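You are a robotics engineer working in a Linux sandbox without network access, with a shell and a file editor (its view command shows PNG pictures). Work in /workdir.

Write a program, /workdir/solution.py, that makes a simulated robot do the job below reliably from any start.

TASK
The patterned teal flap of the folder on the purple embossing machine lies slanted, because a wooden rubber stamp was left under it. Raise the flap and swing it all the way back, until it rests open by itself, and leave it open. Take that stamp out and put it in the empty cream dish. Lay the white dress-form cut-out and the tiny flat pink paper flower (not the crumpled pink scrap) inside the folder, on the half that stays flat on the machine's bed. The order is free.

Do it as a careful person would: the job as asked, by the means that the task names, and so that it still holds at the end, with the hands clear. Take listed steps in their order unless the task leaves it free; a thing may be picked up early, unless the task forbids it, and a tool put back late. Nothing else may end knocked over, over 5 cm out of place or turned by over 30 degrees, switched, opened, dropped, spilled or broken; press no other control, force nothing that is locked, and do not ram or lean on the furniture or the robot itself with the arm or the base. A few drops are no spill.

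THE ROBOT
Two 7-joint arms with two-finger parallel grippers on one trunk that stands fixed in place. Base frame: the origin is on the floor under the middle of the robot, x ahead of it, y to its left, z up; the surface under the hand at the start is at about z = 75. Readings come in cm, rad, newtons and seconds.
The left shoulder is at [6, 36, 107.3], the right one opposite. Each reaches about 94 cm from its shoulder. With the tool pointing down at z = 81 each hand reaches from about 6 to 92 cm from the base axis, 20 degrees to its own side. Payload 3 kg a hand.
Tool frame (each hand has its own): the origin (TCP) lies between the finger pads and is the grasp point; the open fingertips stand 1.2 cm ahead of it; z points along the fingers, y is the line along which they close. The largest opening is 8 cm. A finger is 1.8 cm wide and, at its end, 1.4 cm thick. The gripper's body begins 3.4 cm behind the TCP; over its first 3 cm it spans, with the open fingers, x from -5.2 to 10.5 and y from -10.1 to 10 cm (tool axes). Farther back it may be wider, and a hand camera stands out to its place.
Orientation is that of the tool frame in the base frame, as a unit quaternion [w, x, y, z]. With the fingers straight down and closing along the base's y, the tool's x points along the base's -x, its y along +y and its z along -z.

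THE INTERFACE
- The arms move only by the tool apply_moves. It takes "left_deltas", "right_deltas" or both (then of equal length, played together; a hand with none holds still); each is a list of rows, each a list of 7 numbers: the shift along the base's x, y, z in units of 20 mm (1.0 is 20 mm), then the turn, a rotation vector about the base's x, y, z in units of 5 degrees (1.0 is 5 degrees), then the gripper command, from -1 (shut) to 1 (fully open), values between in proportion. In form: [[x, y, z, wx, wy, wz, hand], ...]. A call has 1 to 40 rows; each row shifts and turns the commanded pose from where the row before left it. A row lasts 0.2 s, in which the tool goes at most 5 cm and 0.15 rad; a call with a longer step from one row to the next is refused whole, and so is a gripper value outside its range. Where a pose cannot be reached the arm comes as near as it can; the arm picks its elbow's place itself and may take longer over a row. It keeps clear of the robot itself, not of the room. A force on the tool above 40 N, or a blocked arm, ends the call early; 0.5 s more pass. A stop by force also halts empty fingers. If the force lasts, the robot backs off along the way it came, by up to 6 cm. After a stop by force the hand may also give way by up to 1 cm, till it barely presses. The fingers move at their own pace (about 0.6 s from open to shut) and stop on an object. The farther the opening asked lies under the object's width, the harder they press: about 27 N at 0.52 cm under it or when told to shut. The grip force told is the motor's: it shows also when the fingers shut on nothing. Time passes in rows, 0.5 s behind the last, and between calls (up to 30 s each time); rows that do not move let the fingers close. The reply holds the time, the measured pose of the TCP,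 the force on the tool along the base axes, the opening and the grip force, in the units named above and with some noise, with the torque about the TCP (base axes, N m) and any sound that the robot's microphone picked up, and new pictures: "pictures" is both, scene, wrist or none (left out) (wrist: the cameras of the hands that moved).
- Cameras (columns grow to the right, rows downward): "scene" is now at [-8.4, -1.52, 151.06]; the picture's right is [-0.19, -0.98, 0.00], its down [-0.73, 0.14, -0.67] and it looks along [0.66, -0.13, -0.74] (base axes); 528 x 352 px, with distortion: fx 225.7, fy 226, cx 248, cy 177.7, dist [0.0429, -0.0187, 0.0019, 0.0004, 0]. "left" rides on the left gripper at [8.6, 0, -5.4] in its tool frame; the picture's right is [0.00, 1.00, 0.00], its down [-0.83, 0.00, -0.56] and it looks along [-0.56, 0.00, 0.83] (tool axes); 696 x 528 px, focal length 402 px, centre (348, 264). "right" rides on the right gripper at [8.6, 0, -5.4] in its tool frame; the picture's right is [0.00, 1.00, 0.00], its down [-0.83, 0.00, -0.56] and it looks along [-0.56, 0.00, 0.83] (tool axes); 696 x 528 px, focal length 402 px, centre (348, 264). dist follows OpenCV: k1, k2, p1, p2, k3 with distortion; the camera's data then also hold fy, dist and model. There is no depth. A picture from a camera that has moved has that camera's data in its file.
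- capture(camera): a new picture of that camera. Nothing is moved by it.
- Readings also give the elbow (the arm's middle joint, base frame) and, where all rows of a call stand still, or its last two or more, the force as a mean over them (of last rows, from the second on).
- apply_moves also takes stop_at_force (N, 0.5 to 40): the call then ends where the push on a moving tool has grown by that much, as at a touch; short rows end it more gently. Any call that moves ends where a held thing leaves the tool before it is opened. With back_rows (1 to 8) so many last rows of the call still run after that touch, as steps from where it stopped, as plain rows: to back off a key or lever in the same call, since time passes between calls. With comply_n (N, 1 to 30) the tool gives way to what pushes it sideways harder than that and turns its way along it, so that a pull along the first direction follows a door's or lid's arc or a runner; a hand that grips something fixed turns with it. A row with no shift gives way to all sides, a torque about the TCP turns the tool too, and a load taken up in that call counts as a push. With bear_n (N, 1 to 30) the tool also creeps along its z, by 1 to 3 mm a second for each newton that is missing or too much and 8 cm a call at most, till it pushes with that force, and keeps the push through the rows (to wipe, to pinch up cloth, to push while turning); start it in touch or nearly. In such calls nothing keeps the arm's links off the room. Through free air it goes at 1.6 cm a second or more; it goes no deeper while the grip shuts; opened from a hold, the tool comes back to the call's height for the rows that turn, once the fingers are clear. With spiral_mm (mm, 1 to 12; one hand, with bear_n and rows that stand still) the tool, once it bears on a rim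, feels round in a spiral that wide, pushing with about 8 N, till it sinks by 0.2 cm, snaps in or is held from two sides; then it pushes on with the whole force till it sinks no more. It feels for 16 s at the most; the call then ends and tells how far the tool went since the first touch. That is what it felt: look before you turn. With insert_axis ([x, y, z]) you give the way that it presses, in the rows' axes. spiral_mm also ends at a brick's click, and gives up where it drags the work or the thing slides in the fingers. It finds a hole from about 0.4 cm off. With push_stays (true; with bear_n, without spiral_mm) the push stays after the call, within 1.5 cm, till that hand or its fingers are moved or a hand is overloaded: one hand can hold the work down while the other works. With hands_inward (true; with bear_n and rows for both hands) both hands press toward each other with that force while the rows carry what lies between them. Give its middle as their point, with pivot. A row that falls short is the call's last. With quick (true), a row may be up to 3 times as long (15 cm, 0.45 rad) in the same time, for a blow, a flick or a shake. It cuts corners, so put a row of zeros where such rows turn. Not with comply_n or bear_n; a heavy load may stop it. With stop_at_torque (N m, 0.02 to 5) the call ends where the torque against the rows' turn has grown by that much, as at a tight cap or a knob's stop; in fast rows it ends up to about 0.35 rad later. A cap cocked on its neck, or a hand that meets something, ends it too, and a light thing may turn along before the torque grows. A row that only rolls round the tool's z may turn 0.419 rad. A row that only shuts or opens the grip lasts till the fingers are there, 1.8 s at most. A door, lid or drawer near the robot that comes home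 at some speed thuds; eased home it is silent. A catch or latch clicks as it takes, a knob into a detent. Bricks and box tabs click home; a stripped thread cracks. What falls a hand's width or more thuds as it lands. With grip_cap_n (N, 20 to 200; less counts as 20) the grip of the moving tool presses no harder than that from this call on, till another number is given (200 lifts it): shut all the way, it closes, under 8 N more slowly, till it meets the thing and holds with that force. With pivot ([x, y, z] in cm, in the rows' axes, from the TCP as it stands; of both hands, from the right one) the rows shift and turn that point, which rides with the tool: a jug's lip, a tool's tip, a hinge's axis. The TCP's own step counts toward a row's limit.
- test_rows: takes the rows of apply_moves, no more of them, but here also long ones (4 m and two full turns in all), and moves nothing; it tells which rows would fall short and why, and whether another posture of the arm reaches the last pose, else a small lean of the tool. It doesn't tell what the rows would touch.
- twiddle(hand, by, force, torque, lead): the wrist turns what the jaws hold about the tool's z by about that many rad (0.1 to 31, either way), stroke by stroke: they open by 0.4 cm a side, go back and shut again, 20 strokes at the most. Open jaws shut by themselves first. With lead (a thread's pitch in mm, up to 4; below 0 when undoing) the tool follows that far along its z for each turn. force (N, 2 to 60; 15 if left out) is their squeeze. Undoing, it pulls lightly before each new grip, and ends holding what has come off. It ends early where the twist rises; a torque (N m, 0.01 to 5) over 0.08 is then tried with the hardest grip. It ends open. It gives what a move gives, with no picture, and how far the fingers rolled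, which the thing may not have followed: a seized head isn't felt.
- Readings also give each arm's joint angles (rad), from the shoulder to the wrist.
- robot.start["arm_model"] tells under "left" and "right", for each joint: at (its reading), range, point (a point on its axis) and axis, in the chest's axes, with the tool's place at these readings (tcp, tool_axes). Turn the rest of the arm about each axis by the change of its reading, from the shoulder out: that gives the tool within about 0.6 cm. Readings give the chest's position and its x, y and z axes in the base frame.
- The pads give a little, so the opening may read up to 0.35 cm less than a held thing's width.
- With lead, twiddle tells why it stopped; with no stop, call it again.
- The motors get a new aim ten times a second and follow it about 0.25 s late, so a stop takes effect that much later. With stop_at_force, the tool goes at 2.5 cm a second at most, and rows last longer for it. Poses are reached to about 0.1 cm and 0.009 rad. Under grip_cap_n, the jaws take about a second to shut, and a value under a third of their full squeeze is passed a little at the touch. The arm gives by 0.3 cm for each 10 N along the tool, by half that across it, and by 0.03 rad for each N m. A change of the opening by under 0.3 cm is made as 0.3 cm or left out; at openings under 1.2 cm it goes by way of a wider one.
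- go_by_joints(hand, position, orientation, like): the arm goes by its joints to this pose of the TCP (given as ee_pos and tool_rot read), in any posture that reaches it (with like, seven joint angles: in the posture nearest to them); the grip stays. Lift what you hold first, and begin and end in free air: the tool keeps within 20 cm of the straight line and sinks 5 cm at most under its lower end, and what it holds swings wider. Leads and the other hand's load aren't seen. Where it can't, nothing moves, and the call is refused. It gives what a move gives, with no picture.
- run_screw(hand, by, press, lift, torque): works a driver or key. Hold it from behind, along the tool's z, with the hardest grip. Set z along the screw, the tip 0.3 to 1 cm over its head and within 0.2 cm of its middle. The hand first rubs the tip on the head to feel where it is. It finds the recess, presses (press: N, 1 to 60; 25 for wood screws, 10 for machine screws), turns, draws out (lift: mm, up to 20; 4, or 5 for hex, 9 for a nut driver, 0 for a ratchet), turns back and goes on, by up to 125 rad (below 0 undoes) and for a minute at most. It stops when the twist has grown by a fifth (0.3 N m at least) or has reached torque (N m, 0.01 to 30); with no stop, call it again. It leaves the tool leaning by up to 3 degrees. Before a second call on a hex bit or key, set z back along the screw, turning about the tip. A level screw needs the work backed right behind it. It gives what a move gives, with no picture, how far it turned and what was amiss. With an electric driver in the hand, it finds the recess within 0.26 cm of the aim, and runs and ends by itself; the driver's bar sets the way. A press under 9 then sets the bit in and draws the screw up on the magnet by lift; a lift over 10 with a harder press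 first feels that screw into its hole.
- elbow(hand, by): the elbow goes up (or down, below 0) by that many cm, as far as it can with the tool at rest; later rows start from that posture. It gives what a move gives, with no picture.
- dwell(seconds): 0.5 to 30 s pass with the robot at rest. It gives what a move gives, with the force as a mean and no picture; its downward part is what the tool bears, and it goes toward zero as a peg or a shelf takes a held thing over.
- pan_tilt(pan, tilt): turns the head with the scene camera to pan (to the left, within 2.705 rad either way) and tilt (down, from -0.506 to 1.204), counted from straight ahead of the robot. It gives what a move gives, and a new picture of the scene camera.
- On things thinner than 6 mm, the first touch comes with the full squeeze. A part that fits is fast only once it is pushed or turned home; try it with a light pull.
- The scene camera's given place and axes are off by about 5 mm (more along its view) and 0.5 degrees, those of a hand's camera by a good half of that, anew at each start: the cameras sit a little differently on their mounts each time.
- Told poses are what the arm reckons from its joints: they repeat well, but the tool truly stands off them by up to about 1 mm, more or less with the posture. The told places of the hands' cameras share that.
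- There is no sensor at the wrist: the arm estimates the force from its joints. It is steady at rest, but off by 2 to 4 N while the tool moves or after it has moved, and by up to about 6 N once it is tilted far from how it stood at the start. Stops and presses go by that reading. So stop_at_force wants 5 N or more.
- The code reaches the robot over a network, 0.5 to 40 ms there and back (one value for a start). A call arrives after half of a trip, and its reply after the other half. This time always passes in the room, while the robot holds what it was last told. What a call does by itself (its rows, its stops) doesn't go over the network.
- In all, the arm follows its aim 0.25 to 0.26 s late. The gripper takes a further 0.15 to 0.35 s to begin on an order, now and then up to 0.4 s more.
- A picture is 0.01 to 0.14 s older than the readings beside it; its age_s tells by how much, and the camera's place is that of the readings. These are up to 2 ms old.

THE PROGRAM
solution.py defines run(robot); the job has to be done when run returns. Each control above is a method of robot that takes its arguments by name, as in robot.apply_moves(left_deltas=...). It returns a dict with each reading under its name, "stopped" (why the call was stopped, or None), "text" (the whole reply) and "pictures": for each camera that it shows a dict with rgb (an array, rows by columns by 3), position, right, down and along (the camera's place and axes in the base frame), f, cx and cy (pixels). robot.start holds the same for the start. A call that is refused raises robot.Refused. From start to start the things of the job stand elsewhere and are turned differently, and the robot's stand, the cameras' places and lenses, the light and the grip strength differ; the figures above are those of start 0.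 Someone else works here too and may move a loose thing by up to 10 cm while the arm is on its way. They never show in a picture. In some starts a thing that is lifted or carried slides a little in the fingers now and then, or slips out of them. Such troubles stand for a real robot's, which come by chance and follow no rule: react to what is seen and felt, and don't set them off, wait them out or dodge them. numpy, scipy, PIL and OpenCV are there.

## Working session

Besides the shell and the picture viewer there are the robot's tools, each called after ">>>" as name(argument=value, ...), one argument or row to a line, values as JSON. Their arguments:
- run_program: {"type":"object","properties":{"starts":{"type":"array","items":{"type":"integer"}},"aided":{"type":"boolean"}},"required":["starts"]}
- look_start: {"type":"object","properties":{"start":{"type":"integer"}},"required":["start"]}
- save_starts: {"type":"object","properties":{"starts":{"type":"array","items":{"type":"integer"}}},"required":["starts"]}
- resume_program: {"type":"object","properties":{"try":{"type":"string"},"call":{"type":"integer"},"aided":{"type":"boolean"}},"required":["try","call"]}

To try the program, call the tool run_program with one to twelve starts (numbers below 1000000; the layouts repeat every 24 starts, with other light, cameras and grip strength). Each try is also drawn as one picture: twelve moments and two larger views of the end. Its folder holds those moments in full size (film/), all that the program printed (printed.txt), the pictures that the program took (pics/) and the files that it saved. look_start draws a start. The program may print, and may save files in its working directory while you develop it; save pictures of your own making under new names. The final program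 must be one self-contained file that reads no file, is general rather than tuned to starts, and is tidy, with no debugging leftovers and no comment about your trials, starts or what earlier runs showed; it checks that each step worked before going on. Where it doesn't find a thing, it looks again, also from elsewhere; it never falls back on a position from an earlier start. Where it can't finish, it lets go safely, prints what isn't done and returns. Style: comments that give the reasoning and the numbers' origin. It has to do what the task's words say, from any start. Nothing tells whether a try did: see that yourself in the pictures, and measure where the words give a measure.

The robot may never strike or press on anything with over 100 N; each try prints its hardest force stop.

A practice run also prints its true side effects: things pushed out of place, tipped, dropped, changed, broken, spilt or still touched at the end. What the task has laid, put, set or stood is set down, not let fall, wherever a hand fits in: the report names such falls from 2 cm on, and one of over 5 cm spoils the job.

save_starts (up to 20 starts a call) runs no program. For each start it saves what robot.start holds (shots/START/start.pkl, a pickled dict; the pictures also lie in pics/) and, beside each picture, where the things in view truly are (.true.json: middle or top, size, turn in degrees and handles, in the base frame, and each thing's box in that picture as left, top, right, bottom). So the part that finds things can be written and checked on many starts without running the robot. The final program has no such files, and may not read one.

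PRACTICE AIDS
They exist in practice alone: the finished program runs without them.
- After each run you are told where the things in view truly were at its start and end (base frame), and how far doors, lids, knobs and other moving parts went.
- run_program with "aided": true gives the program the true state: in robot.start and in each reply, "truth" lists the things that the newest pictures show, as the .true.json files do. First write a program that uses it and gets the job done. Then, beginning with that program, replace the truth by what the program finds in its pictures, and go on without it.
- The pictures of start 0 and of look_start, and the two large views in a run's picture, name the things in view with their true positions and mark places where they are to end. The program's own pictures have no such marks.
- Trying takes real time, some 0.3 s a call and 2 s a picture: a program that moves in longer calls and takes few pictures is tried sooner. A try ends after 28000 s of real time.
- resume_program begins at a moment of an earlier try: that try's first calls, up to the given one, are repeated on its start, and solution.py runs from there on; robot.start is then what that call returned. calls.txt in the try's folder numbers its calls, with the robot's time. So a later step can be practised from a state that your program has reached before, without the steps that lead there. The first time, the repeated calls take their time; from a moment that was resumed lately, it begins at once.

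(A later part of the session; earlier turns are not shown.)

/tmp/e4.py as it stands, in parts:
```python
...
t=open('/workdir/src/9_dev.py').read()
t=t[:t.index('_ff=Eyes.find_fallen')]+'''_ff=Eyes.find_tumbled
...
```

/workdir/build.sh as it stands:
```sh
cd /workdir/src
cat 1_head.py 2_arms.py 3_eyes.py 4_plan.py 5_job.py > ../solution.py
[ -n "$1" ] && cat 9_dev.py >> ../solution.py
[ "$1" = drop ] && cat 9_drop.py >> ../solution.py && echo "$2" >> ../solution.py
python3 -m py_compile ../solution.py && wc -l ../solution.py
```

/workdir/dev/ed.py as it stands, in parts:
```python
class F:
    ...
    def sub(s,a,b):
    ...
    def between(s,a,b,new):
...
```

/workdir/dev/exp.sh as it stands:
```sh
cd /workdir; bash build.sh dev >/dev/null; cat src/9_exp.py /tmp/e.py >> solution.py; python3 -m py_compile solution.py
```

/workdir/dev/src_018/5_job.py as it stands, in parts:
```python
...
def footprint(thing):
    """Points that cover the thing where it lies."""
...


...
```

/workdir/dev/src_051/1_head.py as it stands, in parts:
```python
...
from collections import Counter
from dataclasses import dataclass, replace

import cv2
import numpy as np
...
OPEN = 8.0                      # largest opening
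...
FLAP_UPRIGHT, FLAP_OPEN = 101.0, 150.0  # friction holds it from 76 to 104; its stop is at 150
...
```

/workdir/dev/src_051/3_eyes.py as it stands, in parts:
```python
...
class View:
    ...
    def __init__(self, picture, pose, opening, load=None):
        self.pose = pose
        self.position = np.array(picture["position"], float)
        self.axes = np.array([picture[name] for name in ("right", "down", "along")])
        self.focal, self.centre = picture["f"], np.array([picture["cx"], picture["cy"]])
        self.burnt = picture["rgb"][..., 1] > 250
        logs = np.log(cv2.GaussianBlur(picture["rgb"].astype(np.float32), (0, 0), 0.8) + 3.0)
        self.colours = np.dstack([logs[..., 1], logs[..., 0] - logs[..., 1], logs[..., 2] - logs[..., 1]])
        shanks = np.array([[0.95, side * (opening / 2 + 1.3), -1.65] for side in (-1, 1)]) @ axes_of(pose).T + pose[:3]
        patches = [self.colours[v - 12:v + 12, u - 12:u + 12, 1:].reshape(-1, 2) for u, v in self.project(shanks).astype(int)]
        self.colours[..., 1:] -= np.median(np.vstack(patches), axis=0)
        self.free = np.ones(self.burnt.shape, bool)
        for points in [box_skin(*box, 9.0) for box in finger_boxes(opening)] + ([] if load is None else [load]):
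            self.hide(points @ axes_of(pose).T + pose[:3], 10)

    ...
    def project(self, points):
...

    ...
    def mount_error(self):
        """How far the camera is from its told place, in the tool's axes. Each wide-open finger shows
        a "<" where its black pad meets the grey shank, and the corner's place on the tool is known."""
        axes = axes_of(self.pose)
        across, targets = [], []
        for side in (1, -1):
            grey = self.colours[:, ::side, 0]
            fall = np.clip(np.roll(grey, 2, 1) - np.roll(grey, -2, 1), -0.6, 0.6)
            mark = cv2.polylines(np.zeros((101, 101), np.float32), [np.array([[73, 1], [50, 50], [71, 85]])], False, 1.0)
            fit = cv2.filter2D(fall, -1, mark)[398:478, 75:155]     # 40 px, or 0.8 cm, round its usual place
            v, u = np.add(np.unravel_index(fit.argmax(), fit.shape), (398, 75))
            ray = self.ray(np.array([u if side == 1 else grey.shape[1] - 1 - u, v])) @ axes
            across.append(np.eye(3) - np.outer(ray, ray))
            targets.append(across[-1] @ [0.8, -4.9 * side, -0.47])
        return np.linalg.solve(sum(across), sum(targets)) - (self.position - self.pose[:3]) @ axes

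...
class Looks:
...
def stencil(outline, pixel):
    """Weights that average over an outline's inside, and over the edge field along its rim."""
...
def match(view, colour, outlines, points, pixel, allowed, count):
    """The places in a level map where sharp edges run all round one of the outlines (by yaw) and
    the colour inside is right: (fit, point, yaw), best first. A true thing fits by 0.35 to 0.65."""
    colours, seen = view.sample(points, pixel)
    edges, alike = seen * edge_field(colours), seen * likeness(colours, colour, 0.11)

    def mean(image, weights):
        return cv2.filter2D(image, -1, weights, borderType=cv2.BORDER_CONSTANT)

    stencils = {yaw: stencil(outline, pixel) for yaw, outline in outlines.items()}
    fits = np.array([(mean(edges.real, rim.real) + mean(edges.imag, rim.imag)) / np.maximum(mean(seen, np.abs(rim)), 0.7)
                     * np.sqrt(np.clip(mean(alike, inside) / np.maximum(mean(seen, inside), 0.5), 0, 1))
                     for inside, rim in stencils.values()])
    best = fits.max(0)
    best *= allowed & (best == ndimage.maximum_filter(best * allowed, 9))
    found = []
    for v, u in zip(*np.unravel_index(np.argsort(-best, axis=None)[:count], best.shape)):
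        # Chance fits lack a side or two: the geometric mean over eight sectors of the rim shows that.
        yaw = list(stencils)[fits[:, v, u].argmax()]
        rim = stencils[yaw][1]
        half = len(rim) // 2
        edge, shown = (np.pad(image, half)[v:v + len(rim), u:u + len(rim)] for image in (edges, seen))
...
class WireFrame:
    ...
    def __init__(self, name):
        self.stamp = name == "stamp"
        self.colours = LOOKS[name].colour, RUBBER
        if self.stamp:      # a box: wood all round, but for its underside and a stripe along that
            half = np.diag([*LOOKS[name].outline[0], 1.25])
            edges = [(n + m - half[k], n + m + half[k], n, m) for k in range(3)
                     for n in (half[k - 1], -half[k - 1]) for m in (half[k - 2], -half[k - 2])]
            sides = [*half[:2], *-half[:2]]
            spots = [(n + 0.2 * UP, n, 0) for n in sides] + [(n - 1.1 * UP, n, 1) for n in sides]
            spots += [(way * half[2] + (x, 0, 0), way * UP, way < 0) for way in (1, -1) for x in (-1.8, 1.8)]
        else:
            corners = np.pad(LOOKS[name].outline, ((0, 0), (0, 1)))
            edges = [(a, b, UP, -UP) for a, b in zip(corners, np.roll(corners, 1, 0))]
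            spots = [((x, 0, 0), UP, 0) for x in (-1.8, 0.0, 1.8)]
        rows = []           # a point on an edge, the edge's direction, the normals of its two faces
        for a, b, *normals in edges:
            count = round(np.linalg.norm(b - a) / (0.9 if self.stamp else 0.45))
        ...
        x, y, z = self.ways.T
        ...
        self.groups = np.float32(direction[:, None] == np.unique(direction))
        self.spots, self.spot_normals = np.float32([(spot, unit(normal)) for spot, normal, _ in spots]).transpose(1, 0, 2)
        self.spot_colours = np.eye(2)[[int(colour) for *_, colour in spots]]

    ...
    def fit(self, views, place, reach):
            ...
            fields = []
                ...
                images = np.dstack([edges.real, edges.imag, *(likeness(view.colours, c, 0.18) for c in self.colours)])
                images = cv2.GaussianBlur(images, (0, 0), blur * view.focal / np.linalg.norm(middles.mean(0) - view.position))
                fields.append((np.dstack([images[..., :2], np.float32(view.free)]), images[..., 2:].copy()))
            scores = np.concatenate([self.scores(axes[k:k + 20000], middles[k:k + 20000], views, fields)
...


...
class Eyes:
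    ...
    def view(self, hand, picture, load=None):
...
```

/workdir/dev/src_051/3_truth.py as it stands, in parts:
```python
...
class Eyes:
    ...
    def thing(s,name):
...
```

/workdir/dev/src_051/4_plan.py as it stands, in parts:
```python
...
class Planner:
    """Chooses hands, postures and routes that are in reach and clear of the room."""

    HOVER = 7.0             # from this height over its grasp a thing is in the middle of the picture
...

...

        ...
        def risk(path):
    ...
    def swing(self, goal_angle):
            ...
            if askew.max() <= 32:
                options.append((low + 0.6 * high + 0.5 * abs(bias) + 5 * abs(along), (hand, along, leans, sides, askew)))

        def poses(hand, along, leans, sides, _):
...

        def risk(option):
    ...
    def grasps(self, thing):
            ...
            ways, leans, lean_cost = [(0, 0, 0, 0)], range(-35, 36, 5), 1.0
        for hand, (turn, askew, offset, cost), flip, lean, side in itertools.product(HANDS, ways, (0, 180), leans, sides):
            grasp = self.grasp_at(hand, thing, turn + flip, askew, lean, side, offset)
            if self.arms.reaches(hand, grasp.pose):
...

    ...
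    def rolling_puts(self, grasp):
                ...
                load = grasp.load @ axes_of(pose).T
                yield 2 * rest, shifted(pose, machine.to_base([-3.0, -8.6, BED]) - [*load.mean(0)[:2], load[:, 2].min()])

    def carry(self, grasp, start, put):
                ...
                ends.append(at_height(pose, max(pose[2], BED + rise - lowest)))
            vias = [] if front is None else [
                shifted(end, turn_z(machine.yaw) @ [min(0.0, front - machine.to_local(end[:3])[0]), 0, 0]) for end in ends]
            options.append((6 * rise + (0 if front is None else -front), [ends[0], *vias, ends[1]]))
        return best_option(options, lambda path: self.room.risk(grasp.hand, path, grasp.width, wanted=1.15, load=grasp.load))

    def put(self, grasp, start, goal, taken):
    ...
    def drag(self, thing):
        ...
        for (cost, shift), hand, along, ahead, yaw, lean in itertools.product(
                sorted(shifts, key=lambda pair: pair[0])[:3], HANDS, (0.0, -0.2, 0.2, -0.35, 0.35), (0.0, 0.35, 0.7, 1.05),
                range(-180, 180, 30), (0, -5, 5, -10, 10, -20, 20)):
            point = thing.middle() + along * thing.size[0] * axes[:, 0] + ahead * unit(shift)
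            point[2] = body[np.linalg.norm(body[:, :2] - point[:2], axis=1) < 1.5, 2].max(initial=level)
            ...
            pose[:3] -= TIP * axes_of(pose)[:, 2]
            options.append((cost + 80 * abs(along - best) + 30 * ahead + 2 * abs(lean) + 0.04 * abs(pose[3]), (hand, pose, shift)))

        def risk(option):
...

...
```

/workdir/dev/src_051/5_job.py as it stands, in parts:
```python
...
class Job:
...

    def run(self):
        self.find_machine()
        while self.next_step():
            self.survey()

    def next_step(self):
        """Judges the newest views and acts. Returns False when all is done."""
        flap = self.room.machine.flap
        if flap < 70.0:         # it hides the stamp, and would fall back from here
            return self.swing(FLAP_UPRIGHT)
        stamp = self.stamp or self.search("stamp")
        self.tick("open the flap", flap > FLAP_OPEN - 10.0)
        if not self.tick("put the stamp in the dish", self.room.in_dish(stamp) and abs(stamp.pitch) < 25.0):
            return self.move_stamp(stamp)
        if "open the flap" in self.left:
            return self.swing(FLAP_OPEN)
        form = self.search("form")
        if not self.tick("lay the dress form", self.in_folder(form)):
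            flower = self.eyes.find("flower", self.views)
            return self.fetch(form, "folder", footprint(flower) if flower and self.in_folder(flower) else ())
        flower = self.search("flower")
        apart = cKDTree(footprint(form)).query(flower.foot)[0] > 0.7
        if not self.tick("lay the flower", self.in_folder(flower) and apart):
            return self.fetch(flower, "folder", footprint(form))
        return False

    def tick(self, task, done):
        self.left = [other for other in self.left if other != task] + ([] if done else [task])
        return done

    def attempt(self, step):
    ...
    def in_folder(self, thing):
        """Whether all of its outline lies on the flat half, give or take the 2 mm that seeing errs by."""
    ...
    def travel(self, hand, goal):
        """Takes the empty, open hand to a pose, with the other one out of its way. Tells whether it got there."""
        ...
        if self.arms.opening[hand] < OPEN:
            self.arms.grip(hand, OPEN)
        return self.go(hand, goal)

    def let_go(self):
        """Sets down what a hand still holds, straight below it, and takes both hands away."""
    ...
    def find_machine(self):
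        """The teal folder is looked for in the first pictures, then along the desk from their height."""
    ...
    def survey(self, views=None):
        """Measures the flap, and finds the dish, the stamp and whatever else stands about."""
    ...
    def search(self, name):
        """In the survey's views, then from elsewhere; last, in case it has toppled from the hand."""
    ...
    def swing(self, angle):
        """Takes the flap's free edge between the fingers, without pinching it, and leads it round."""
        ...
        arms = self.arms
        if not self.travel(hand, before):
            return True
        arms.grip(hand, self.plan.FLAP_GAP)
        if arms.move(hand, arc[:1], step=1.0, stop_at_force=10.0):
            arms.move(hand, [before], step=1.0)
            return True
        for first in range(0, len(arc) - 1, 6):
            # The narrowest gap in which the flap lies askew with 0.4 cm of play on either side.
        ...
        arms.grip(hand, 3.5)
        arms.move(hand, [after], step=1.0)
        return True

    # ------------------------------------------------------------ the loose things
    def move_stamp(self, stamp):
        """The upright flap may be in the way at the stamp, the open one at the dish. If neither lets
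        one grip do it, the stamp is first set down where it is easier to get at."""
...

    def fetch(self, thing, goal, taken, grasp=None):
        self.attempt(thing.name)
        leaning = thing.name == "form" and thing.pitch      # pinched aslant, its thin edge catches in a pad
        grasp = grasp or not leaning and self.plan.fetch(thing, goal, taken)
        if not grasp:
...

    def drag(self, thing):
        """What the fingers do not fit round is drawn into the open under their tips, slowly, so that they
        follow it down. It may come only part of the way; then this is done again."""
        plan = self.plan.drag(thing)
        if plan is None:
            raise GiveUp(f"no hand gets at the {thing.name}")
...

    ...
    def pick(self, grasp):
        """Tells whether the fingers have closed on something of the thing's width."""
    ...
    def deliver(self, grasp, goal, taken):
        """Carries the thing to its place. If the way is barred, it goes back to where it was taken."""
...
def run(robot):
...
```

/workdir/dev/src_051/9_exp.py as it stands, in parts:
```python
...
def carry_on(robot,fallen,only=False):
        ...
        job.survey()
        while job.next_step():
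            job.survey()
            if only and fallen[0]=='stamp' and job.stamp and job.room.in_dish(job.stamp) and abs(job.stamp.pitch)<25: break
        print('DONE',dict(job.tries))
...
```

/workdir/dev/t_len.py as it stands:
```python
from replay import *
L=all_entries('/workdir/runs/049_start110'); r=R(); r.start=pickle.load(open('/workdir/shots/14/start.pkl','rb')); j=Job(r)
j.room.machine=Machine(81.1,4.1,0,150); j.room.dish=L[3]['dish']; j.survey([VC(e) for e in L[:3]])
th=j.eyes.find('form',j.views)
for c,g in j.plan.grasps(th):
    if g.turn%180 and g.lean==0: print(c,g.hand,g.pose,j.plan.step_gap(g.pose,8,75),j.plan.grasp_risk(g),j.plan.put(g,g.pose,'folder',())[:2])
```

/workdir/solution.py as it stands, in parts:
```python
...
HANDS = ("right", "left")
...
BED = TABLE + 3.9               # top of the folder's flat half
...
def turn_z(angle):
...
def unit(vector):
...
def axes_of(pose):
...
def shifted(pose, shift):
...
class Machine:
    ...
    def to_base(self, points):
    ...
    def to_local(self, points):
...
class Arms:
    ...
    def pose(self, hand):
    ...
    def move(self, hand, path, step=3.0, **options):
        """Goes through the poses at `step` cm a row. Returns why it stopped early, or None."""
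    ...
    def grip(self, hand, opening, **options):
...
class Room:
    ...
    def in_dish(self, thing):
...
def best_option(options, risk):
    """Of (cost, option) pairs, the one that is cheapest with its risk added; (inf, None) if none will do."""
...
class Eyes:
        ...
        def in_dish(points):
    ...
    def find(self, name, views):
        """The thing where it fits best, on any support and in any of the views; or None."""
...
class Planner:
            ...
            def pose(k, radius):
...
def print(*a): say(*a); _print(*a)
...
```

```bash
cd /workdir; PYTHONPATH=/workdir/dev python3 - <<'E'
from ed import *
with F('1_head.py') as f:
    f.sub('from dataclasses import dataclass, replace\n','from dataclasses import dataclass, replace\nfrom functools import partial\n')
with F('5_job.py') as f:
    f.between('    def run(self):','    def tick(self','''    def run(self):
        self.find_machine()
        while step := self.next_step():
            step()
            self.survey()

    def next_step(self):
        """Judges the newest views. Returns what to do next, or None when all is done."""
        flap = self.room.machine.flap
        if flap < 70.0:         # it hides the stamp, and would fall back from here
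            self.tick("open the flap", False)
            return partial(self.swing, FLAP_UPRIGHT)
        stamp = self.stamp or self.search("stamp")
        flap_open = self.tick("open the flap", flap > FLAP_OPEN - 10.0)
        if not self.tick("put the stamp in the dish", self.room.in_dish(stamp) and abs(stamp.pitch) < 25.0):
            return partial(self.move_stamp, stamp)
        if not flap_open:
            return partial(self.swing, FLAP_OPEN)
        form = self.search("form")
        if not self.tick("lay the dress form", self.in_folder(form)):
            flower = self.eyes.find("flower", self.views)
            return partial(self.fetch, form, "folder", footprint(flower) if flower and self.in_folder(flower) else ())
        flower = self.search("flower")
        apart = cKDTree(footprint(form)).query(flower.foot)[0] > 0.7
        if not self.tick("lay the flower", self.in_folder(flower) and apart):
            return partial(self.fetch, flower, "folder", footprint(form))
        return None

''')
    f.sub('''        if not self.travel(hand, before):
            return True
''','''        if not self.travel(hand, before):
            return
''')
    f.sub('''            arms.move(hand, [before], step=1.0)
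            return True
''','''            arms.move(hand, [before], step=1.0)
            return
''')
    f.sub('''        arms.move(hand, [after], step=1.0)
        return True
''','''        arms.move(hand, [after], step=1.0)
''')
    f.between('''        """The upright flap may be in the way at the stamp''','''    def drag(self, thing):''','''        """The upright flap may be in the way at the stamp, the open one at the dish. If neither lets one
        grip do it, or the stamp has toppled, it is first set down on the bed, where it is easier to get at."""
        machine = self.room.machine
        other = FLAP_UPRIGHT if machine.flap > 120.0 else FLAP_OPEN
        for goal, flap in itertools.product(("dish", "folder"), (machine.flap, other)):
            self.room.machine = replace(machine, flap=flap)
            grasp = self.plan.fetch(stamp, goal, ())
            self.room.machine = machine
            if grasp:
                return self.swing(flap) if flap == other else self.fetch(stamp, goal, ())
        return self.drag(stamp)

    def fetch(self, thing, goal, taken):
        """Takes the thing to the "dish" or the "folder", clear of the points in `taken`."""
        leaning = thing.name == "form" and thing.pitch      # pinched aslant, its thin edge catches in a pad
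        grasp = None if leaning else self.plan.fetch(thing, goal, taken)
        if grasp is None:
            return self.drag(thing)
        self.attempt(thing.name)
        grasp = self.aim(grasp)
        if grasp:
            if self.pick(grasp):
                if not thing.tumbled:
                    self.fallen.discard(thing.name)
                self.deliver(grasp, goal, taken)
            self.last_held[thing.name] = self.arms.pose(grasp.hand)[:3]

''')
    f.sub('''        plan = self.plan.drag(thing)
''','''        self.attempt(thing.name)
        plan = self.plan.drag(thing)
''')
    f.sub('''            arms.grip(hand, OPEN)
        return True

    def aim''','''            arms.grip(hand, OPEN)

    def aim''')
with F('9_exp.py') as f:
    f.sub('''        while job.next_step():
            job.survey()
''','''        while step := job.next_step():
            step(); job.survey()
''')
E
bash build.sh; awk 'length>120{print FILENAME": "FNR": "length}' solution.py; cat src/9_drop.py | head -40; python3 -m pyflakes solution.py 2>&1 | head
```

```text
1403 ../solution.py
solution.py: 340: 126
solution.py: 373: 121
solution.py: 511: 121
solution.py: 578: 122
solution.py: 619: 126
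solution.py: 808: 121
solution.py: 872: 122
solution.py: 947: 121
solution.py: 961: 123
solution.py: 963: 125
solution.py: 1025: 123
solution.py: 1031: 131

# ======== practice harness: lets things go near an edge, to test the recovery
_D=dict(name=None,left={})
_mv2=Arms.move
def _m2(self,hand,path,step=3.0,**o):
    job=_D.get('job'); name=_D['name']
    if job and name and self.opening[hand]==0 and step==2.0 and _D['left'].get(name,0)>0:
        P=steps_along([self.pose(hand),*path],0.1,7.); m=job.room.machine; kind,val=_D['where']
        f=[m.to_local(p[:3])[0]-val if kind=='a' else np.linalg.norm(p[:2]-job.room.dish)-val for p in P]
        k=next((k for k in range(1,len(f)) if f[k]*f[k-1]<=0),None)
        if k:
            _D['left'][name]-=1; _D['name']=None; w=self.width(hand)
            _mv2(self,hand,[P[k]],step); self.grip(hand,w+1.0); say('DROP',name,kind,val,m.to_local(self.pose(hand)[:3]))
            _mv2(self,hand,[shifted(self.pose(hand),2.5*UP)],step); self.opening[hand]=0.; return 'dropped'
    return _mv2(self,hand,path,step,**o)
Arms.move=_m2
_deliver=Job.deliver
def _d(self,grasp,goal,taken):
    n=grasp.thing.name; rng=_D['rng']; _D['job']=self; _D['name']=n
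    if n=='stamp': _D['where']=('a',rng.uniform(-11.5,-8)) if grasp.thing.foot[2]>78 and rng.random()<.7 else ('dish',rng.uniform(1.5,6))
    else: _D['where']=('a',rng.uniform(-13.5,-7.5) if n=='form' else rng.uniform(-10.6,-8.4))
    return _deliver(self,grasp,goal,taken)
Job.deliver=_d
_run=run
def run(robot):
    _D['rng']=np.random.default_rng(int(robot.start['pictures']['left']['rgb'].sum())); _D['left']=dict(DROPS)
    if not COLLECT: return _run(robot)
    job=Job(robot); job.find_machine(); job.swing(FLAP_UPRIGHT); job.survey()
    for name in ('stamp','form','flower'):
        if name=='form': job.swing(FLAP_OPEN); job.survey()
        for _ in range(5):
            t=_T.get(_N[name]); say('STATE',name,job.room.machine.to_local(t['centre']),'yaw',t['yaw'],'tilt',t['tilt'],t['foot_top_z'],t['size'])
            try:
                th=job.search(name)
                if _D['left'][name]==0 or (job.room.in_dish(th) if name=='stamp' else job.in_folder(th)): break
                job.fetch(th,'dish' if name=='stamp' else 'folder',()); job.survey()
            except GiveUp as e: say('GAVE UP',e); break
    job.let_go()
python3.13: No module named pyflakes
```

```bash
cd /workdir; PYTHONPATH=/workdir/dev python3 - <<'E'
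from ed import *
with F('3_eyes.py') as f:
    f.sub('''        shanks = np.array([[0.95, side * (opening / 2 + 1.3), -1.65] for side in (-1, 1)]) @ axes_of(pose).T + pose[:3]
        patches = [self.colours[v - 12:v + 12, u - 12:u + 12, 1:].reshape(-1, 2) for u, v in self.project(shanks).astype(int)]
''','''        shanks = np.array([[0.95, side * (opening / 2 + 1.3), -1.65] for side in (-1, 1)]) @ axes_of(pose).T + pose[:3]
        patches = [self.colours[v - 12:v + 12, u - 12:u + 12, 1:].reshape(-1, 2)
                   for u, v in self.project(shanks).astype(int)]
''')
    f.sub('''            mark = cv2.polylines(np.zeros((101, 101), np.float32), [np.array([[73, 1], [50, 50], [71, 85]])], False, 1.0)
''','')
    f.sub('''        across, targets = [], []
''','''        mark = cv2.polylines(np.zeros((101, 101), np.float32), [np.array([[73, 1], [50, 50], [71, 85]])], False, 1.0)
        across, targets = [], []
''')
    f.sub('''    stencils = {yaw: stencil(outline, pixel) for yaw, outline in outlines.items()}
    fits = np.array([(mean(edges.real, rim.real) + mean(edges.imag, rim.imag)) / np.maximum(mean(seen, np.abs(rim)), 0.7)
                     * np.sqrt(np.clip(mean(alike, inside) / np.maximum(mean(seen, inside), 0.5), 0, 1))
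                     for inside, rim in stencils.values()])
''','''    def fit_map(inside, rim):
        edged = (mean(edges.real, rim.real) + mean(edges.imag, rim.imag)) / np.maximum(mean(seen, np.abs(rim)), 0.7)
        return edged * np.sqrt(np.clip(mean(alike, inside) / np.maximum(mean(seen, inside), 0.5), 0, 1))

    stencils = {yaw: stencil(outline, pixel) for yaw, outline in outlines.items()}
    fits = np.array([fit_map(*weights) for weights in stencils.values()])
''')
    f.sub('''        self.spots, self.spot_normals = np.float32([(spot, unit(normal)) for spot, normal, _ in spots]).transpose(1, 0, 2)
''','''        self.spots = np.float32([spot for spot, _, _ in spots])
        self.spot_normals = np.float32([unit(normal) for _, normal, _ in spots])
''')
    f.sub('''                images = cv2.GaussianBlur(images, (0, 0), blur * view.focal / np.linalg.norm(middles.mean(0) - view.position))
''','''                distance = np.linalg.norm(middles.mean(0) - view.position)
                images = cv2.GaussianBlur(images, (0, 0), blur * view.focal / distance)
''')
with F('4_plan.py') as f:
    f.sub('''                options.append((low + 0.6 * high + 0.5 * abs(bias) + 5 * abs(along), (hand, along, leans, sides, askew)))
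''','''                cost = low + 0.6 * high + 0.5 * abs(bias) + 5 * abs(along)
                options.append((cost, (hand, along, leans, sides, askew)))
''')
    f.sub('''        for hand, (turn, askew, offset, cost), flip, lean, side in itertools.product(HANDS, ways, (0, 180), leans, sides):
''','''        for (turn, askew, offset, cost), hand, flip, lean, side in itertools.product(
                ways, HANDS, (0, 180), leans, sides):
'''.replace('(turn, askew, offset, cost), hand,','hand, (turn, askew, offset, cost),').replace('ways, HANDS','HANDS, ways'))
    f.sub('''                yield 2 * rest, shifted(pose, machine.to_base([-3.0, -8.6, BED]) - [*load.mean(0)[:2], load[:, 2].min()])
''','''                underside = [*load.mean(0)[:2], load[:, 2].min()]
                yield 2 * rest, shifted(pose, machine.to_base([-3.0, -8.6, BED]) - underside)
''')
    f.sub('''            vias = [] if front is None else [
                shifted(end, turn_z(machine.yaw) @ [min(0.0, front - machine.to_local(end[:3])[0]), 0, 0]) for end in ends]
''','''            vias = [shifted(end, turn_z(machine.yaw) @ [min(0.0, front - machine.to_local(end[:3])[0]), 0, 0])
                    for end in ends if front is not None]
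''')
    f.sub('''        return best_option(options, lambda path: self.room.risk(grasp.hand, path, grasp.width, wanted=1.15, load=grasp.load))
''','''        return best_option(options, partial(self.room.risk, grasp.hand, opening=grasp.width, wanted=1.15,
                                            load=grasp.load))
''')
    f.sub('''                sorted(shifts, key=lambda pair: pair[0])[:3], HANDS, (0.0, -0.2, 0.2, -0.35, 0.35), (0.0, 0.35, 0.7, 1.05),
                range(-180, 180, 30), (0, -5, 5, -10, 10, -20, 20)):
''','''                sorted(shifts, key=lambda pair: pair[0])[:3], HANDS, (0.0, -0.2, 0.2, -0.35, 0.35),
                (0.0, 0.35, 0.7, 1.05), range(-180, 180, 30), (0, -5, 5, -10, 10, -20, 20)):
''')
    f.sub('''            options.append((cost + 80 * abs(along - best) + 30 * ahead + 2 * abs(lean) + 0.04 * abs(pose[3]), (hand, pose, shift)))
''','''            cost += 80 * abs(along - best) + 30 * ahead + 2 * abs(lean) + 0.04 * abs(pose[3])
            options.append((cost, (hand, pose, shift)))
''')
    f.sub('''    """Chooses hands, postures and routes that are in reach and clear of the room."""
''','''    """Chooses hands, postures and routes that are in reach and clear of the room. Costs only rank the
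    options; one unit is about as unwelcome as one degree of needless tilt."""
''')
E
bash build.sh; awk 'length>120{print FILENAME": "FNR": "length}' solution.py; python3 - <<'E'
import ast,re
src=open('/workdir/solution.py').read(); t=ast.parse(src)
names=[n.name for n in ast.walk(t) if isinstance(n,(ast.FunctionDef,ast.ClassDef))]+[x.id for n in t.body if isinstance(n,ast.Assign) for tt in n.targets for x in ast.walk(tt) if isinstance(x,ast.Name)]
print('unused:',[n for n in names if len(re.findall(r'\b'+n+r'\b',src))<2])
for f in ast.walk(t):
    if isinstance(f,ast.FunctionDef):
        st={x.id for x in ast.walk(f) if isinstance(x,ast.Name) and isinstance(x.ctx,ast.Store)}|{a.arg for a in f.args.args}; ld={x.id for x in ast.walk(f) if isinstance(x,ast.Name) and isinstance(x.ctx,ast.Load)}
        u=st-ld-{'_','self'}
        if u: print(f.name,u)
E
grep -nE "open\(|pickle|truth|print\(" solution.py; cd dev; python3 t_tub.py | head -3; python3 t_len.py | grep -v inf
```

```text
1414 ../solution.py
unused: []
462:def footprint(thing):
1100:            return partial(self.fetch, form, "folder", footprint(flower) if flower and self.in_folder(flower) else ())
1102:        apart = cKDTree(footprint(form)).query(flower.foot)[0] > 0.7
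1104:            return partial(self.fetch, flower, "folder", footprint(form))
1118:        along, across, height = self.room.machine.to_local(footprint(thing)).T
1411:        print("Done: the flap lies open, the stamp is in the dish, the form and the flower are in the folder.")
1413:        print(f"Stopped, because {reason}. Not done, or not confirmed: {'; '.join(job.left)}.")
right [80.64 -5.67 81.58  0.    8.   -5.  ]
47.34069477851217 [ 69.4   15.37  79.93 -30.     0.64  -8.22]
[[ 80.64  -5.67  83.17   0.     8.    -5.  ]
80.16 right [68.32 -5.14 76.2   4.    0.    0.  ] 1.3684874457374292 19.999999999999886 (np.float64(40.085394828316154), array([75.  , -2.15, 80.1 ,  0.  ,  0.  ,  0.  ]))
80.16 left [68.32 -5.14 76.2   4.    0.    0.  ] 1.3684874457374292 19.999999999999886 (np.float64(40.085394828316154), array([75.  , -2.15, 80.1 ,  0.  ,  0.  ,  0.  ]))
```

```bash
cd /workdir; cp solution.py dev/plain_052.py; bash build.sh drop "COLLECT=False; DROPS=dict(stamp=1,form=2,flower=1)"
```

```text
1523 ../solution.py
```

>>> run_program(
  starts=[100,105,107,112,114,118],
  aided=true,
)

```text
start 100: the program ran to its end; ended at 964 s after 297 calls; force stops 0; side effects: none; picture: runs/052_start100/film.png
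truly, at the start (base frame, cm): embossing folder lid middle [81.1, 2.8, 81.4], turned to 20.5 degrees (shut 0.0, open 150.0); rubber stamp middle [80.9, -0.5, 80.2], turned -90.0 degrees; dish top [71.0, 19.7, 75.7], turned -161.0 degrees; chipboard dress form middle [56.8, 0.0, 75.2], turned -90.0 degrees; embossing folder top [80.9, 2.5, 78.9], turned -90.0 degrees; paper flower middle [56.0, 8.0, 75.3], turned -90.0 degrees; punch lever middle [66.8, -17.5, 80.6], turned to -0.0 degrees (shut 0.0, open 20.0); circle punch middle [63.5, -19.5, 77.5], turned -90.0 degrees; card strip middle [60.5, -8.5, 75.0], turned -86.0 degrees; bead tub middle [58.0, 19.0, 77.8], turned -90.0 degrees; paper pad middle [61.4, -35.4, 75.2], turned -110.0 degrees; card kit pack middle [66.2, -32.9, 75.6], turned -110.0 degrees; card blank middle [40.0, -40.0, 75.0], turned -90.0 degrees; cream rosette middle [73.6, -32.7, 76.7]; bead dish middle [71.0, 19.7, 76.6], turned -161.0 degrees; blush rosette middle [77.2, -36.0, 78.6]
truly, at the end (base frame, cm): embossing folder lid middle [81.1, 14.9, 82.4], turned to 150.0 degrees (shut 0.0, open 150.0); rubber stamp middle [77.4, -1.1, 80.2], turned 99.0 degrees; dish top [71.0, 19.7, 75.7], turned -161.0 degrees; chipboard dress form middle [56.8, 0.0, 75.2], turned -90.0 degrees; embossing folder top [80.9, 2.5, 78.9], turned -90.0 degrees; paper flower middle [56.0, 8.0, 75.3], turned -90.0 degrees; bead tub middle [58.0, 19.0, 77.8], turned -90.0 degrees; card blank middle [40.0, -40.0, 75.0], turned -90.0 degrees; paper pad middle [61.4, -35.4, 75.2], turned -110.0 degrees; punch lever middle [66.8, -17.5, 80.6], turned to -0.0 degrees (shut 0.0, open 20.0); punch ram middle [66.5, -17.5, 78.6], slid to -0.0 (shut 0.0, open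 1.6); card kit pack middle [66.2, -32.9, 75.6], turned -110.0 degrees; circle punch middle [63.5, -19.5, 77.5], turned -90.0 degrees; bead dish middle [71.0, 19.7, 76.6], turned -161.0 degrees; card strip middle [60.5, -8.5, 75.0], turned -86.0 degrees; cream rosette middle [73.6, -32.7, 76.7]
truly, parts that move: embossing folder lid turns from 0 (shut) to 150 (open) degrees: 20.5 at the start, 20.5 to 150 on the way, 150 at the end; punch lever turns from 0 (shut) to 20 (open) degrees: -0 at the start, -0 to -0 on the way, -0 at the end; embosser bed slides from 0 (shut) to 228 (open) mm: -0 at the start, -0 to 0.1 on the way, 0.1 at the end; punch ram slides from 0 (shut) to 16 (open) mm: -0 at the start, -0 to -0 on the way, -0 at the end; embosser crank turns from 0 (shut) to 360 (open) degrees: -0 at the start, -0 to 0.7 on the way, 0.7 at the end; embosser roller turns from 0 (shut) to 360 (open) degrees: -0 at the start, -0 to 0.3 on the way, 0.3 at the end
Stopped, because 10 tries with the stamp failed. Not done, or not confirmed: lay the dress form; lay the flower; put the stamp in the dish.

start 105: the program ran to its end; ended at 674 s after 262 calls; force stops 0; side effects: none; picture: runs/052_start105/film.png
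truly, at the start (base frame, cm): embossing folder lid middle [81.1, -2.2, 81.4], turned to 20.5 degrees (shut 0.0, open 150.0); rubber stamp middle [80.9, -5.5, 80.2], turned -90.0 degrees; dish top [70.2, 15.0, 75.7], turned 6.0 degrees; chipboard dress form middle [56.8, -5.0, 75.2], turned -90.0 degrees; embossing folder top [80.9, -2.5, 78.9], turned -90.0 degrees; paper flower middle [56.0, 3.0, 75.3], turned -90.0 degrees; bead tub middle [58.0, 14.0, 77.8], turned -90.0 degrees; punch lever middle [66.8, -22.5, 80.6], turned to -0.0 degrees (shut 0.0, open 20.0); bead dish middle [70.2, 15.0, 76.6], turned 6.0 degrees; card strip middle [60.5, -13.5, 75.0], turned -86.0 degrees; circle punch middle [63.5, -24.5, 77.5], turned -90.0 degrees; card kit pack middle [66.2, -37.9, 75.6], turned -110.0 degrees; paper pad middle [61.4, -40.4, 75.2], turned -110.0 degrees; embosser bed middle [81.1, -2.5, 78.5], slid to -0.0 (shut 0.0, open 22.8); crumpled paper scrap middle [80.4, -18.8, 76.0]; cream rosette middle [73.6, -37.7, 76.7]
truly, at the end (base frame, cm): embossing folder lid middle [81.1, 9.9, 82.4], turned to 150.0 degrees (shut 0.0, open 150.0); rubber stamp middle [70.3, 14.9, 77.4], turned 60.0 degrees; dish top [70.2, 15.0, 75.7], turned 6.0 degrees; chipboard dress form middle [78.5, -5.3, 79.0], turned -90.0 degrees; embossing folder top [80.9, -2.5, 78.9], turned -90.0 degrees; paper flower middle [76.9, -0.3, 79.1], turned 20.0 degrees; punch lever middle [66.8, -22.5, 80.6], turned to -0.0 degrees (shut 0.0, open 20.0); card blank middle [40.0, -45.0, 75.0], turned -90.0 degrees; bead tub middle [58.0, 14.0, 77.8], turned -90.0 degrees; punch ram middle [66.5, -22.5, 78.6], slid to -0.0 (shut 0.0, open 1.6); paper pad middle [61.4, -40.4, 75.2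], turned -110.0 degrees; circle punch middle [63.5, -24.5, 77.5], turned -90.0 degrees; card kit pack middle [66.2, -37.9, 75.6], turned -110.0 degrees; card strip middle [60.5, -13.5, 75.0], turned -86.0 degrees; cream rosette middle [73.6, -37.7, 76.7]; bead dish middle [70.2, 15.0, 76.6], turned 6.0 degrees
truly, parts that move: embossing folder lid turns from 0 (shut) to 150 (open) degrees: 20.5 at the start, 20.5 to 150 on the way, 150 at the end; punch lever turns from 0 (shut) to 20 (open) degrees: -0 at the start, -0 to -0 on the way, -0 at the end; embosser bed slides from 0 (shut) to 228 (open) mm: -0 at the start, -0 to -0 on the way, 0 at the end; embosser crank turns from 0 (shut) to 360 (open) degrees: -0 at the start, -0 to -0 on the way, 0 at the end; punch ram slides from 0 (shut) to 16 (open) mm: -0 at the start, -0 to -0 on the way, -0 at the end; embosser roller turns from 0 (shut) to 360 (open) degrees: -0 at the start, -0 to -0 on the way, 0 at the end
Done: the flap lies open, the stamp is in the dish, the form and the flower are in the folder.

start 107: the program ran to its end; ended at 305 s after 115 calls; force stops 0; side effects: stamp hello tipped; picture: runs/052_start107/film.png
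truly, at the start (base frame, cm): embossing folder lid middle [81.1, -2.2, 81.4], turned to 20.5 degrees (shut 0.0, open 150.0); rubber stamp middle [80.9, -5.5, 80.2], turned -90.0 degrees; dish top [69.7, 15.5, 75.7], turned 123.0 degrees; chipboard dress form middle [56.8, -5.0, 75.2], turned -90.0 degrees; embossing folder top [80.9, -2.5, 78.9], turned -90.0 degrees; paper flower middle [56.0, 3.0, 75.3], turned -90.0 degrees; punch lever middle [66.8, -22.5, 80.6], turned to -0.0 degrees (shut 0.0, open 20.0); circle punch middle [63.5, -24.5, 77.5], turned -90.0 degrees; embosser crank middle [93.5, -15.2, 87.7], turned to -0.0 degrees (shut 0.0, open 360.0); card strip middle [60.5, -13.5, 75.0], turned -86.0 degrees; crumpled paper scrap middle [80.4, -18.8, 76.0]; cream rosette middle [73.6, -37.7, 76.7]; card kit pack middle [66.2, -37.9, 75.6], turned -110.0 degrees; embosser bed middle [81.1, -2.5, 78.5], slid to -0.0 (shut 0.0, open 22.8); blush rosette middle [77.2, -41.0, 78.6]; rinse glass middle [90.0, -23.0, 79.3], turned -90.0 degrees
truly, at the end (base frame, cm): embossing folder lid middle [81.1, 4.5, 85.7], turned to 93.2 degrees (shut 0.0, open 150.0); rubber stamp middle [77.5, -4.8, 80.5], turned 120.0 degrees; dish top [69.7, 15.6, 75.7], turned 123.0 degrees; chipboard dress form middle [56.8, -5.0, 75.2], turned -90.0 degrees; embossing folder top [80.9, -2.5, 78.9], turned -90.0 degrees; paper flower middle [56.0, 3.0, 75.3], turned -90.0 degrees; punch lever middle [66.8, -22.5, 80.6], turned to -0.0 degrees (shut 0.0, open 20.0); card blank middle [40.0, -45.0, 75.0], turned -90.0 degrees; bead tub middle [58.0, 14.0, 77.8], turned -90.0 degrees; punch ram middle [66.5, -22.5, 78.6], slid to -0.0 (shut 0.0, open 1.6); paper pad middle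 [61.4, -40.4, 75.2], turned -110.0 degrees; circle punch middle [63.5, -24.5, 77.5], turned -90.0 degrees; card kit pack middle [66.2, -37.9, 75.6], turned -110.0 degrees; card strip middle [60.5, -13.5, 75.0], turned -86.0 degrees; bead dish middle [69.7, 15.6, 76.6], turned 123.0 degrees; cream rosette middle [73.6, -37.7, 76.7]
truly, parts that move: embossing folder lid turns from 0 (shut) to 150 (open) degrees: 20.5 at the start, 19.7 to 98 on the way, 93.2 at the end; punch lever turns from 0 (shut) to 20 (open) degrees: -0 at the start, -0 to -0 on the way, -0 at the end; embosser crank turns from 0 (shut) to 360 (open) degrees: -0 at the start, -0 to -0 on the way, 0 at the end; embosser bed slides from 0 (shut) to 228 (open) mm: -0 at the start, -0 to -0 on the way, 0 at the end; embosser roller turns from 0 (shut) to 360 (open) degrees: -0 at the start, -0 to -0 on the way, 0 at the end; punch ram slides from 0 (shut) to 16 (open) mm: -0 at the start, -0 to -0 on the way, -0 at the end
Stopped, because no hand gets at the stamp. Not done, or not confirmed: lay the dress form; lay the flower; open the flap; put the stamp in the dish.

start 112: the program ran to its end; ended at 182 s after 77 calls; force stops 0; side effects: stamp hello tipped; picture: runs/052_start112/film.png
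truly, at the start (base frame, cm): embossing folder lid middle [86.1, -7.2, 81.4], turned to 20.5 degrees (shut 0.0, open 150.0); rubber stamp middle [85.9, -10.5, 80.2], turned -90.0 degrees; dish top [73.3, 9.7, 75.7], turned 179.0 degrees; chipboard dress form middle [61.8, -10.0, 75.2], turned -90.0 degrees; embossing folder top [85.9, -7.5, 78.9], turned -90.0 degrees; paper flower middle [61.0, -2.0, 75.3], turned -90.0 degrees; punch lever middle [71.8, -27.5, 80.6], turned to -0.0 degrees (shut 0.0, open 20.0); bead tub middle [63.0, 9.0, 77.8], turned -90.0 degrees; circle punch middle [68.5, -29.5, 77.5], turned -90.0 degrees; paper pad middle [66.4, -45.4, 75.2], turned -110.0 degrees; card kit pack middle [71.2, -42.9, 75.6], turned -110.0 degrees; card strip middle [65.5, -18.5, 75.0], turned -86.0 degrees; cream rosette middle [78.6, -42.7, 76.7]; card blank middle [45.0, -50.0, 75.0], turned -90.0 degrees; blush rosette middle [82.2, -46.0, 78.6]; bead dish middle [73.3, 9.7, 76.6], turned 179.0 degrees
truly, at the end (base frame, cm): embossing folder lid middle [86.1, 0.0, 85.7], turned to 98.1 degrees (shut 0.0, open 150.0); rubber stamp middle [82.8, -9.6, 80.5], turned -66.0 degrees; dish top [73.3, 9.7, 75.7], turned 179.0 degrees; chipboard dress form middle [61.8, -10.0, 75.2], turned -90.0 degrees; embossing folder top [85.9, -7.5, 78.9], turned -90.0 degrees; paper flower middle [61.0, -2.0, 75.3], turned -90.0 degrees; punch lever middle [71.8, -27.5, 80.6], turned to -0.0 degrees (shut 0.0, open 20.0); card blank middle [45.0, -50.0, 75.0], turned -90.0 degrees; punch ram middle [71.5, -27.5, 78.6], slid to -0.0 (shut 0.0, open 1.6); card strip middle [65.5, -18.5, 75.0], turned -86.0 degrees; circle punch middle [68.5, -29.5, 77.5], turned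 -90.0 degrees; bead tub middle [63.0, 9.0, 77.8], turned -90.0 degrees; paper pad middle [66.4, -45.4, 75.2], turned -110.0 degrees; card kit pack middle [71.2, -42.9, 75.6], turned -110.0 degrees; bead dish middle [73.3, 9.7, 76.6], turned 179.0 degrees; cream rosette middle [78.6, -42.7, 76.7]
truly, parts that move: embossing folder lid turns from 0 (shut) to 150 (open) degrees: 20.5 at the start, 20.5 to 98.1 on the way, 98.1 at the end; punch lever turns from 0 (shut) to 20 (open) degrees: -0 at the start, -0 to -0 on the way, -0 at the end; embosser bed slides from 0 (shut) to 228 (open) mm: -0 at the start, -0 to -0 on the way, 0 at the end; embosser crank turns from 0 (shut) to 360 (open) degrees: -0 at the start, -0 to -0 on the way, 0 at the end; embosser roller turns from 0 (shut) to 360 (open) degrees: -0 at the start, -0 to -0 on the way, 0 at the end; punch ram slides from 0 (shut) to 16 (open) mm: -0 at the start, -0 to -0 on the way, -0 at the end
Stopped, because no hand gets at the stamp. Not done, or not confirmed: lay the dress form; lay the flower; open the flap; put the stamp in the dish.

start 114: the program ran to its end; ended at 1074 s after 383 calls; force stops 1, the hardest at 40 N; side effects: paper flower was let fall 3 cm into its place; picture: runs/052_start114/film.png
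truly, at the start (base frame, cm): embossing folder lid middle [86.1, -7.2, 81.4], turned to 20.5 degrees (shut 0.0, open 150.0); rubber stamp middle [85.9, -10.5, 80.2], turned -90.0 degrees; dish top [73.5, 8.9, 75.7], turned -88.0 degrees; chipboard dress form middle [61.8, -10.0, 75.2], turned -90.0 degrees; embossing folder top [85.9, -7.5, 78.9], turned -90.0 degrees; paper flower middle [61.0, -2.0, 75.3], turned -90.0 degrees; punch lever middle [71.8, -27.5, 80.6], turned to -0.0 degrees (shut 0.0, open 20.0); circle punch middle [68.5, -29.5, 77.5], turned -90.0 degrees; card kit pack middle [71.2, -42.9, 75.6], turned -110.0 degrees; paper pad middle [66.4, -45.4, 75.2], turned -110.0 degrees; bead tub middle [63.0, 9.0, 77.8], turned -90.0 degrees; card strip middle [65.5, -18.5, 75.0], turned -86.0 degrees; cream rosette middle [78.6, -42.7, 76.7]; blush rosette middle [82.2, -46.0, 78.6]; powder jar lid middle [82.8, -47.0, 77.6], turned -90.0 degrees; card blank middle [45.0, -50.0, 75.0], turned -90.0 degrees
truly, at the end (base frame, cm): embossing folder lid middle [86.2, 4.9, 82.4], turned to 150.0 degrees (shut 0.0, open 150.0); rubber stamp middle [73.5, 8.9, 77.4], turned -137.0 degrees; dish top [73.5, 8.9, 75.7], turned -88.0 degrees; chipboard dress form middle [84.1, -10.3, 79.0], turned -90.0 degrees; embossing folder top [86.0, -7.5, 78.9], turned -90.0 degrees; paper flower middle [75.6, -4.4, 75.2], turned 163.0 degrees; punch lever middle [71.8, -27.5, 80.6], turned to -0.0 degrees (shut 0.0, open 20.0); card blank middle [45.0, -50.0, 75.0], turned -90.0 degrees; punch ram middle [71.5, -27.5, 78.6], slid to -0.0 (shut 0.0, open 1.6); card strip middle [65.5, -18.5, 75.0], turned -86.0 degrees; circle punch middle [68.5, -29.5, 77.5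], turned -90.0 degrees; bead tub middle [63.0, 9.0, 77.8], turned -90.0 degrees; paper pad middle [66.4, -45.4, 75.2], turned -110.0 degrees; card kit pack middle [71.2, -42.9, 75.6], turned -110.0 degrees; cream rosette middle [78.6, -42.7, 76.7]; bead dish middle [73.5, 8.9, 76.6], turned -88.0 degrees
truly, parts that move: embossing folder lid turns from 0 (shut) to 150 (open) degrees: 20.5 at the start, 20.5 to 150 on the way, 150 at the end; punch lever turns from 0 (shut) to 20 (open) degrees: -0 at the start, -0 to -0 on the way, -0 at the end; embosser bed slides from 0 (shut) to 228 (open) mm: -0 at the start, -0 to 0.7 on the way, 0.7 at the end; embosser crank turns from 0 (shut) to 360 (open) degrees: -0 at the start, -0 to 4.6 on the way, 4.6 at the end; embosser roller turns from 0 (shut) to 360 (open) degrees: -0 at the start, -0 to 2.3 on the way, 2.3 at the end; punch ram slides from 0 (shut) to 16 (open) mm: -0 at the start, -0 to -0 on the way, -0 at the end
Stopped, because 10 tries with the flower failed. Not done, or not confirmed: lay the flower.

start 118: the program ran to its end; ended at 830 s after 339 calls; force stops 1, the hardest at 40 N; side effects: paper flower was let fall 5 cm into its place; picture: runs/052_start118/film.png
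truly, at the start (base frame, cm): embossing folder lid middle [76.1, -7.2, 81.4], turned to 20.5 degrees (shut 0.0, open 150.0); rubber stamp middle [75.9, -10.5, 80.2], turned -90.0 degrees; dish top [59.8, -1.9, 75.7], turned -9.0 degrees; chipboard dress form middle [51.8, -10.0, 75.2], turned -90.0 degrees; embossing folder top [75.9, -7.5, 78.9], turned -90.0 degrees; paper flower middle [51.0, -2.0, 75.3], turned -90.0 degrees; punch lever middle [61.8, -27.5, 80.6], turned to -0.0 degrees (shut 0.0, open 20.0); circle punch middle [58.5, -29.5, 77.5], turned -90.0 degrees; embosser crank middle [88.5, -20.2, 87.7], turned to -0.0 degrees (shut 0.0, open 360.0); crumpled paper scrap middle [75.4, -23.8, 76.0]; bead tub middle [53.0, 9.0, 77.8], turned -90.0 degrees; card strip middle [55.5, -18.5, 75.0], turned -86.0 degrees; cream rosette middle [68.6, -42.7, 76.7]; blush rosette middle [72.2, -46.0, 78.6]; card kit pack middle [61.2, -42.9, 75.6], turned -110.0 degrees; rinse glass middle [85.0, -28.0, 79.3], turned -90.0 degrees
truly, at the end (base frame, cm): embossing folder lid middle [76.1, 4.9, 82.4], turned to 150.0 degrees (shut 0.0, open 150.0); rubber stamp middle [59.7, -2.0, 77.4], turned 166.0 degrees; dish top [59.8, -1.9, 75.7], turned -9.0 degrees; chipboard dress form middle [73.9, -10.4, 79.0], turned -94.0 degrees; embossing folder top [75.9, -7.5, 78.9], turned -90.0 degrees; paper flower middle [64.1, -4.2, 75.2], turned -109.0 degrees; punch lever middle [61.8, -27.5, 80.6], turned to -0.0 degrees (shut 0.0, open 20.0); circle punch middle [58.5, -29.5, 77.5], turned -90.0 degrees; card strip middle [55.5, -18.5, 75.0], turned -86.0 degrees; paper pad middle [56.4, -45.4, 75.2], turned -110.0 degrees; bead tub middle [53.0, 9.0, 77.8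], turned -90.0 degrees; card kit pack middle [61.2, -42.9, 75.6], turned -110.0 degrees; card blank middle [35.0, -50.0, 75.0], turned -90.0 degrees; cream rosette middle [68.6, -42.7, 76.7]; blush rosette middle [72.2, -46.0, 78.6]; crumpled paper scrap middle [75.4, -23.8, 76.0]
truly, parts that move: embossing folder lid turns from 0 (shut) to 150 (open) degrees: 20.5 at the start, 20.5 to 150 on the way, 150 at the end; punch lever turns from 0 (shut) to 20 (open) degrees: -0 at the start, -0 to -0 on the way, -0 at the end; embosser crank turns from 0 (shut) to 360 (open) degrees: -0 at the start, -0 to 0.2 on the way, 0.2 at the end; embosser bed slides from 0 (shut) to 228 (open) mm: -0 at the start, -0 to -0 on the way, 0 at the end; embosser roller turns from 0 (shut) to 360 (open) degrees: -0 at the start, -0 to 0.1 on the way, 0.1 at the end; punch ram slides from 0 (shut) to 16 (open) mm: -0 at the start, -0 to -0 on the way, -0 at the end
Stopped, because the flower is not to be seen. Not done, or not confirmed: lay the flower.
```

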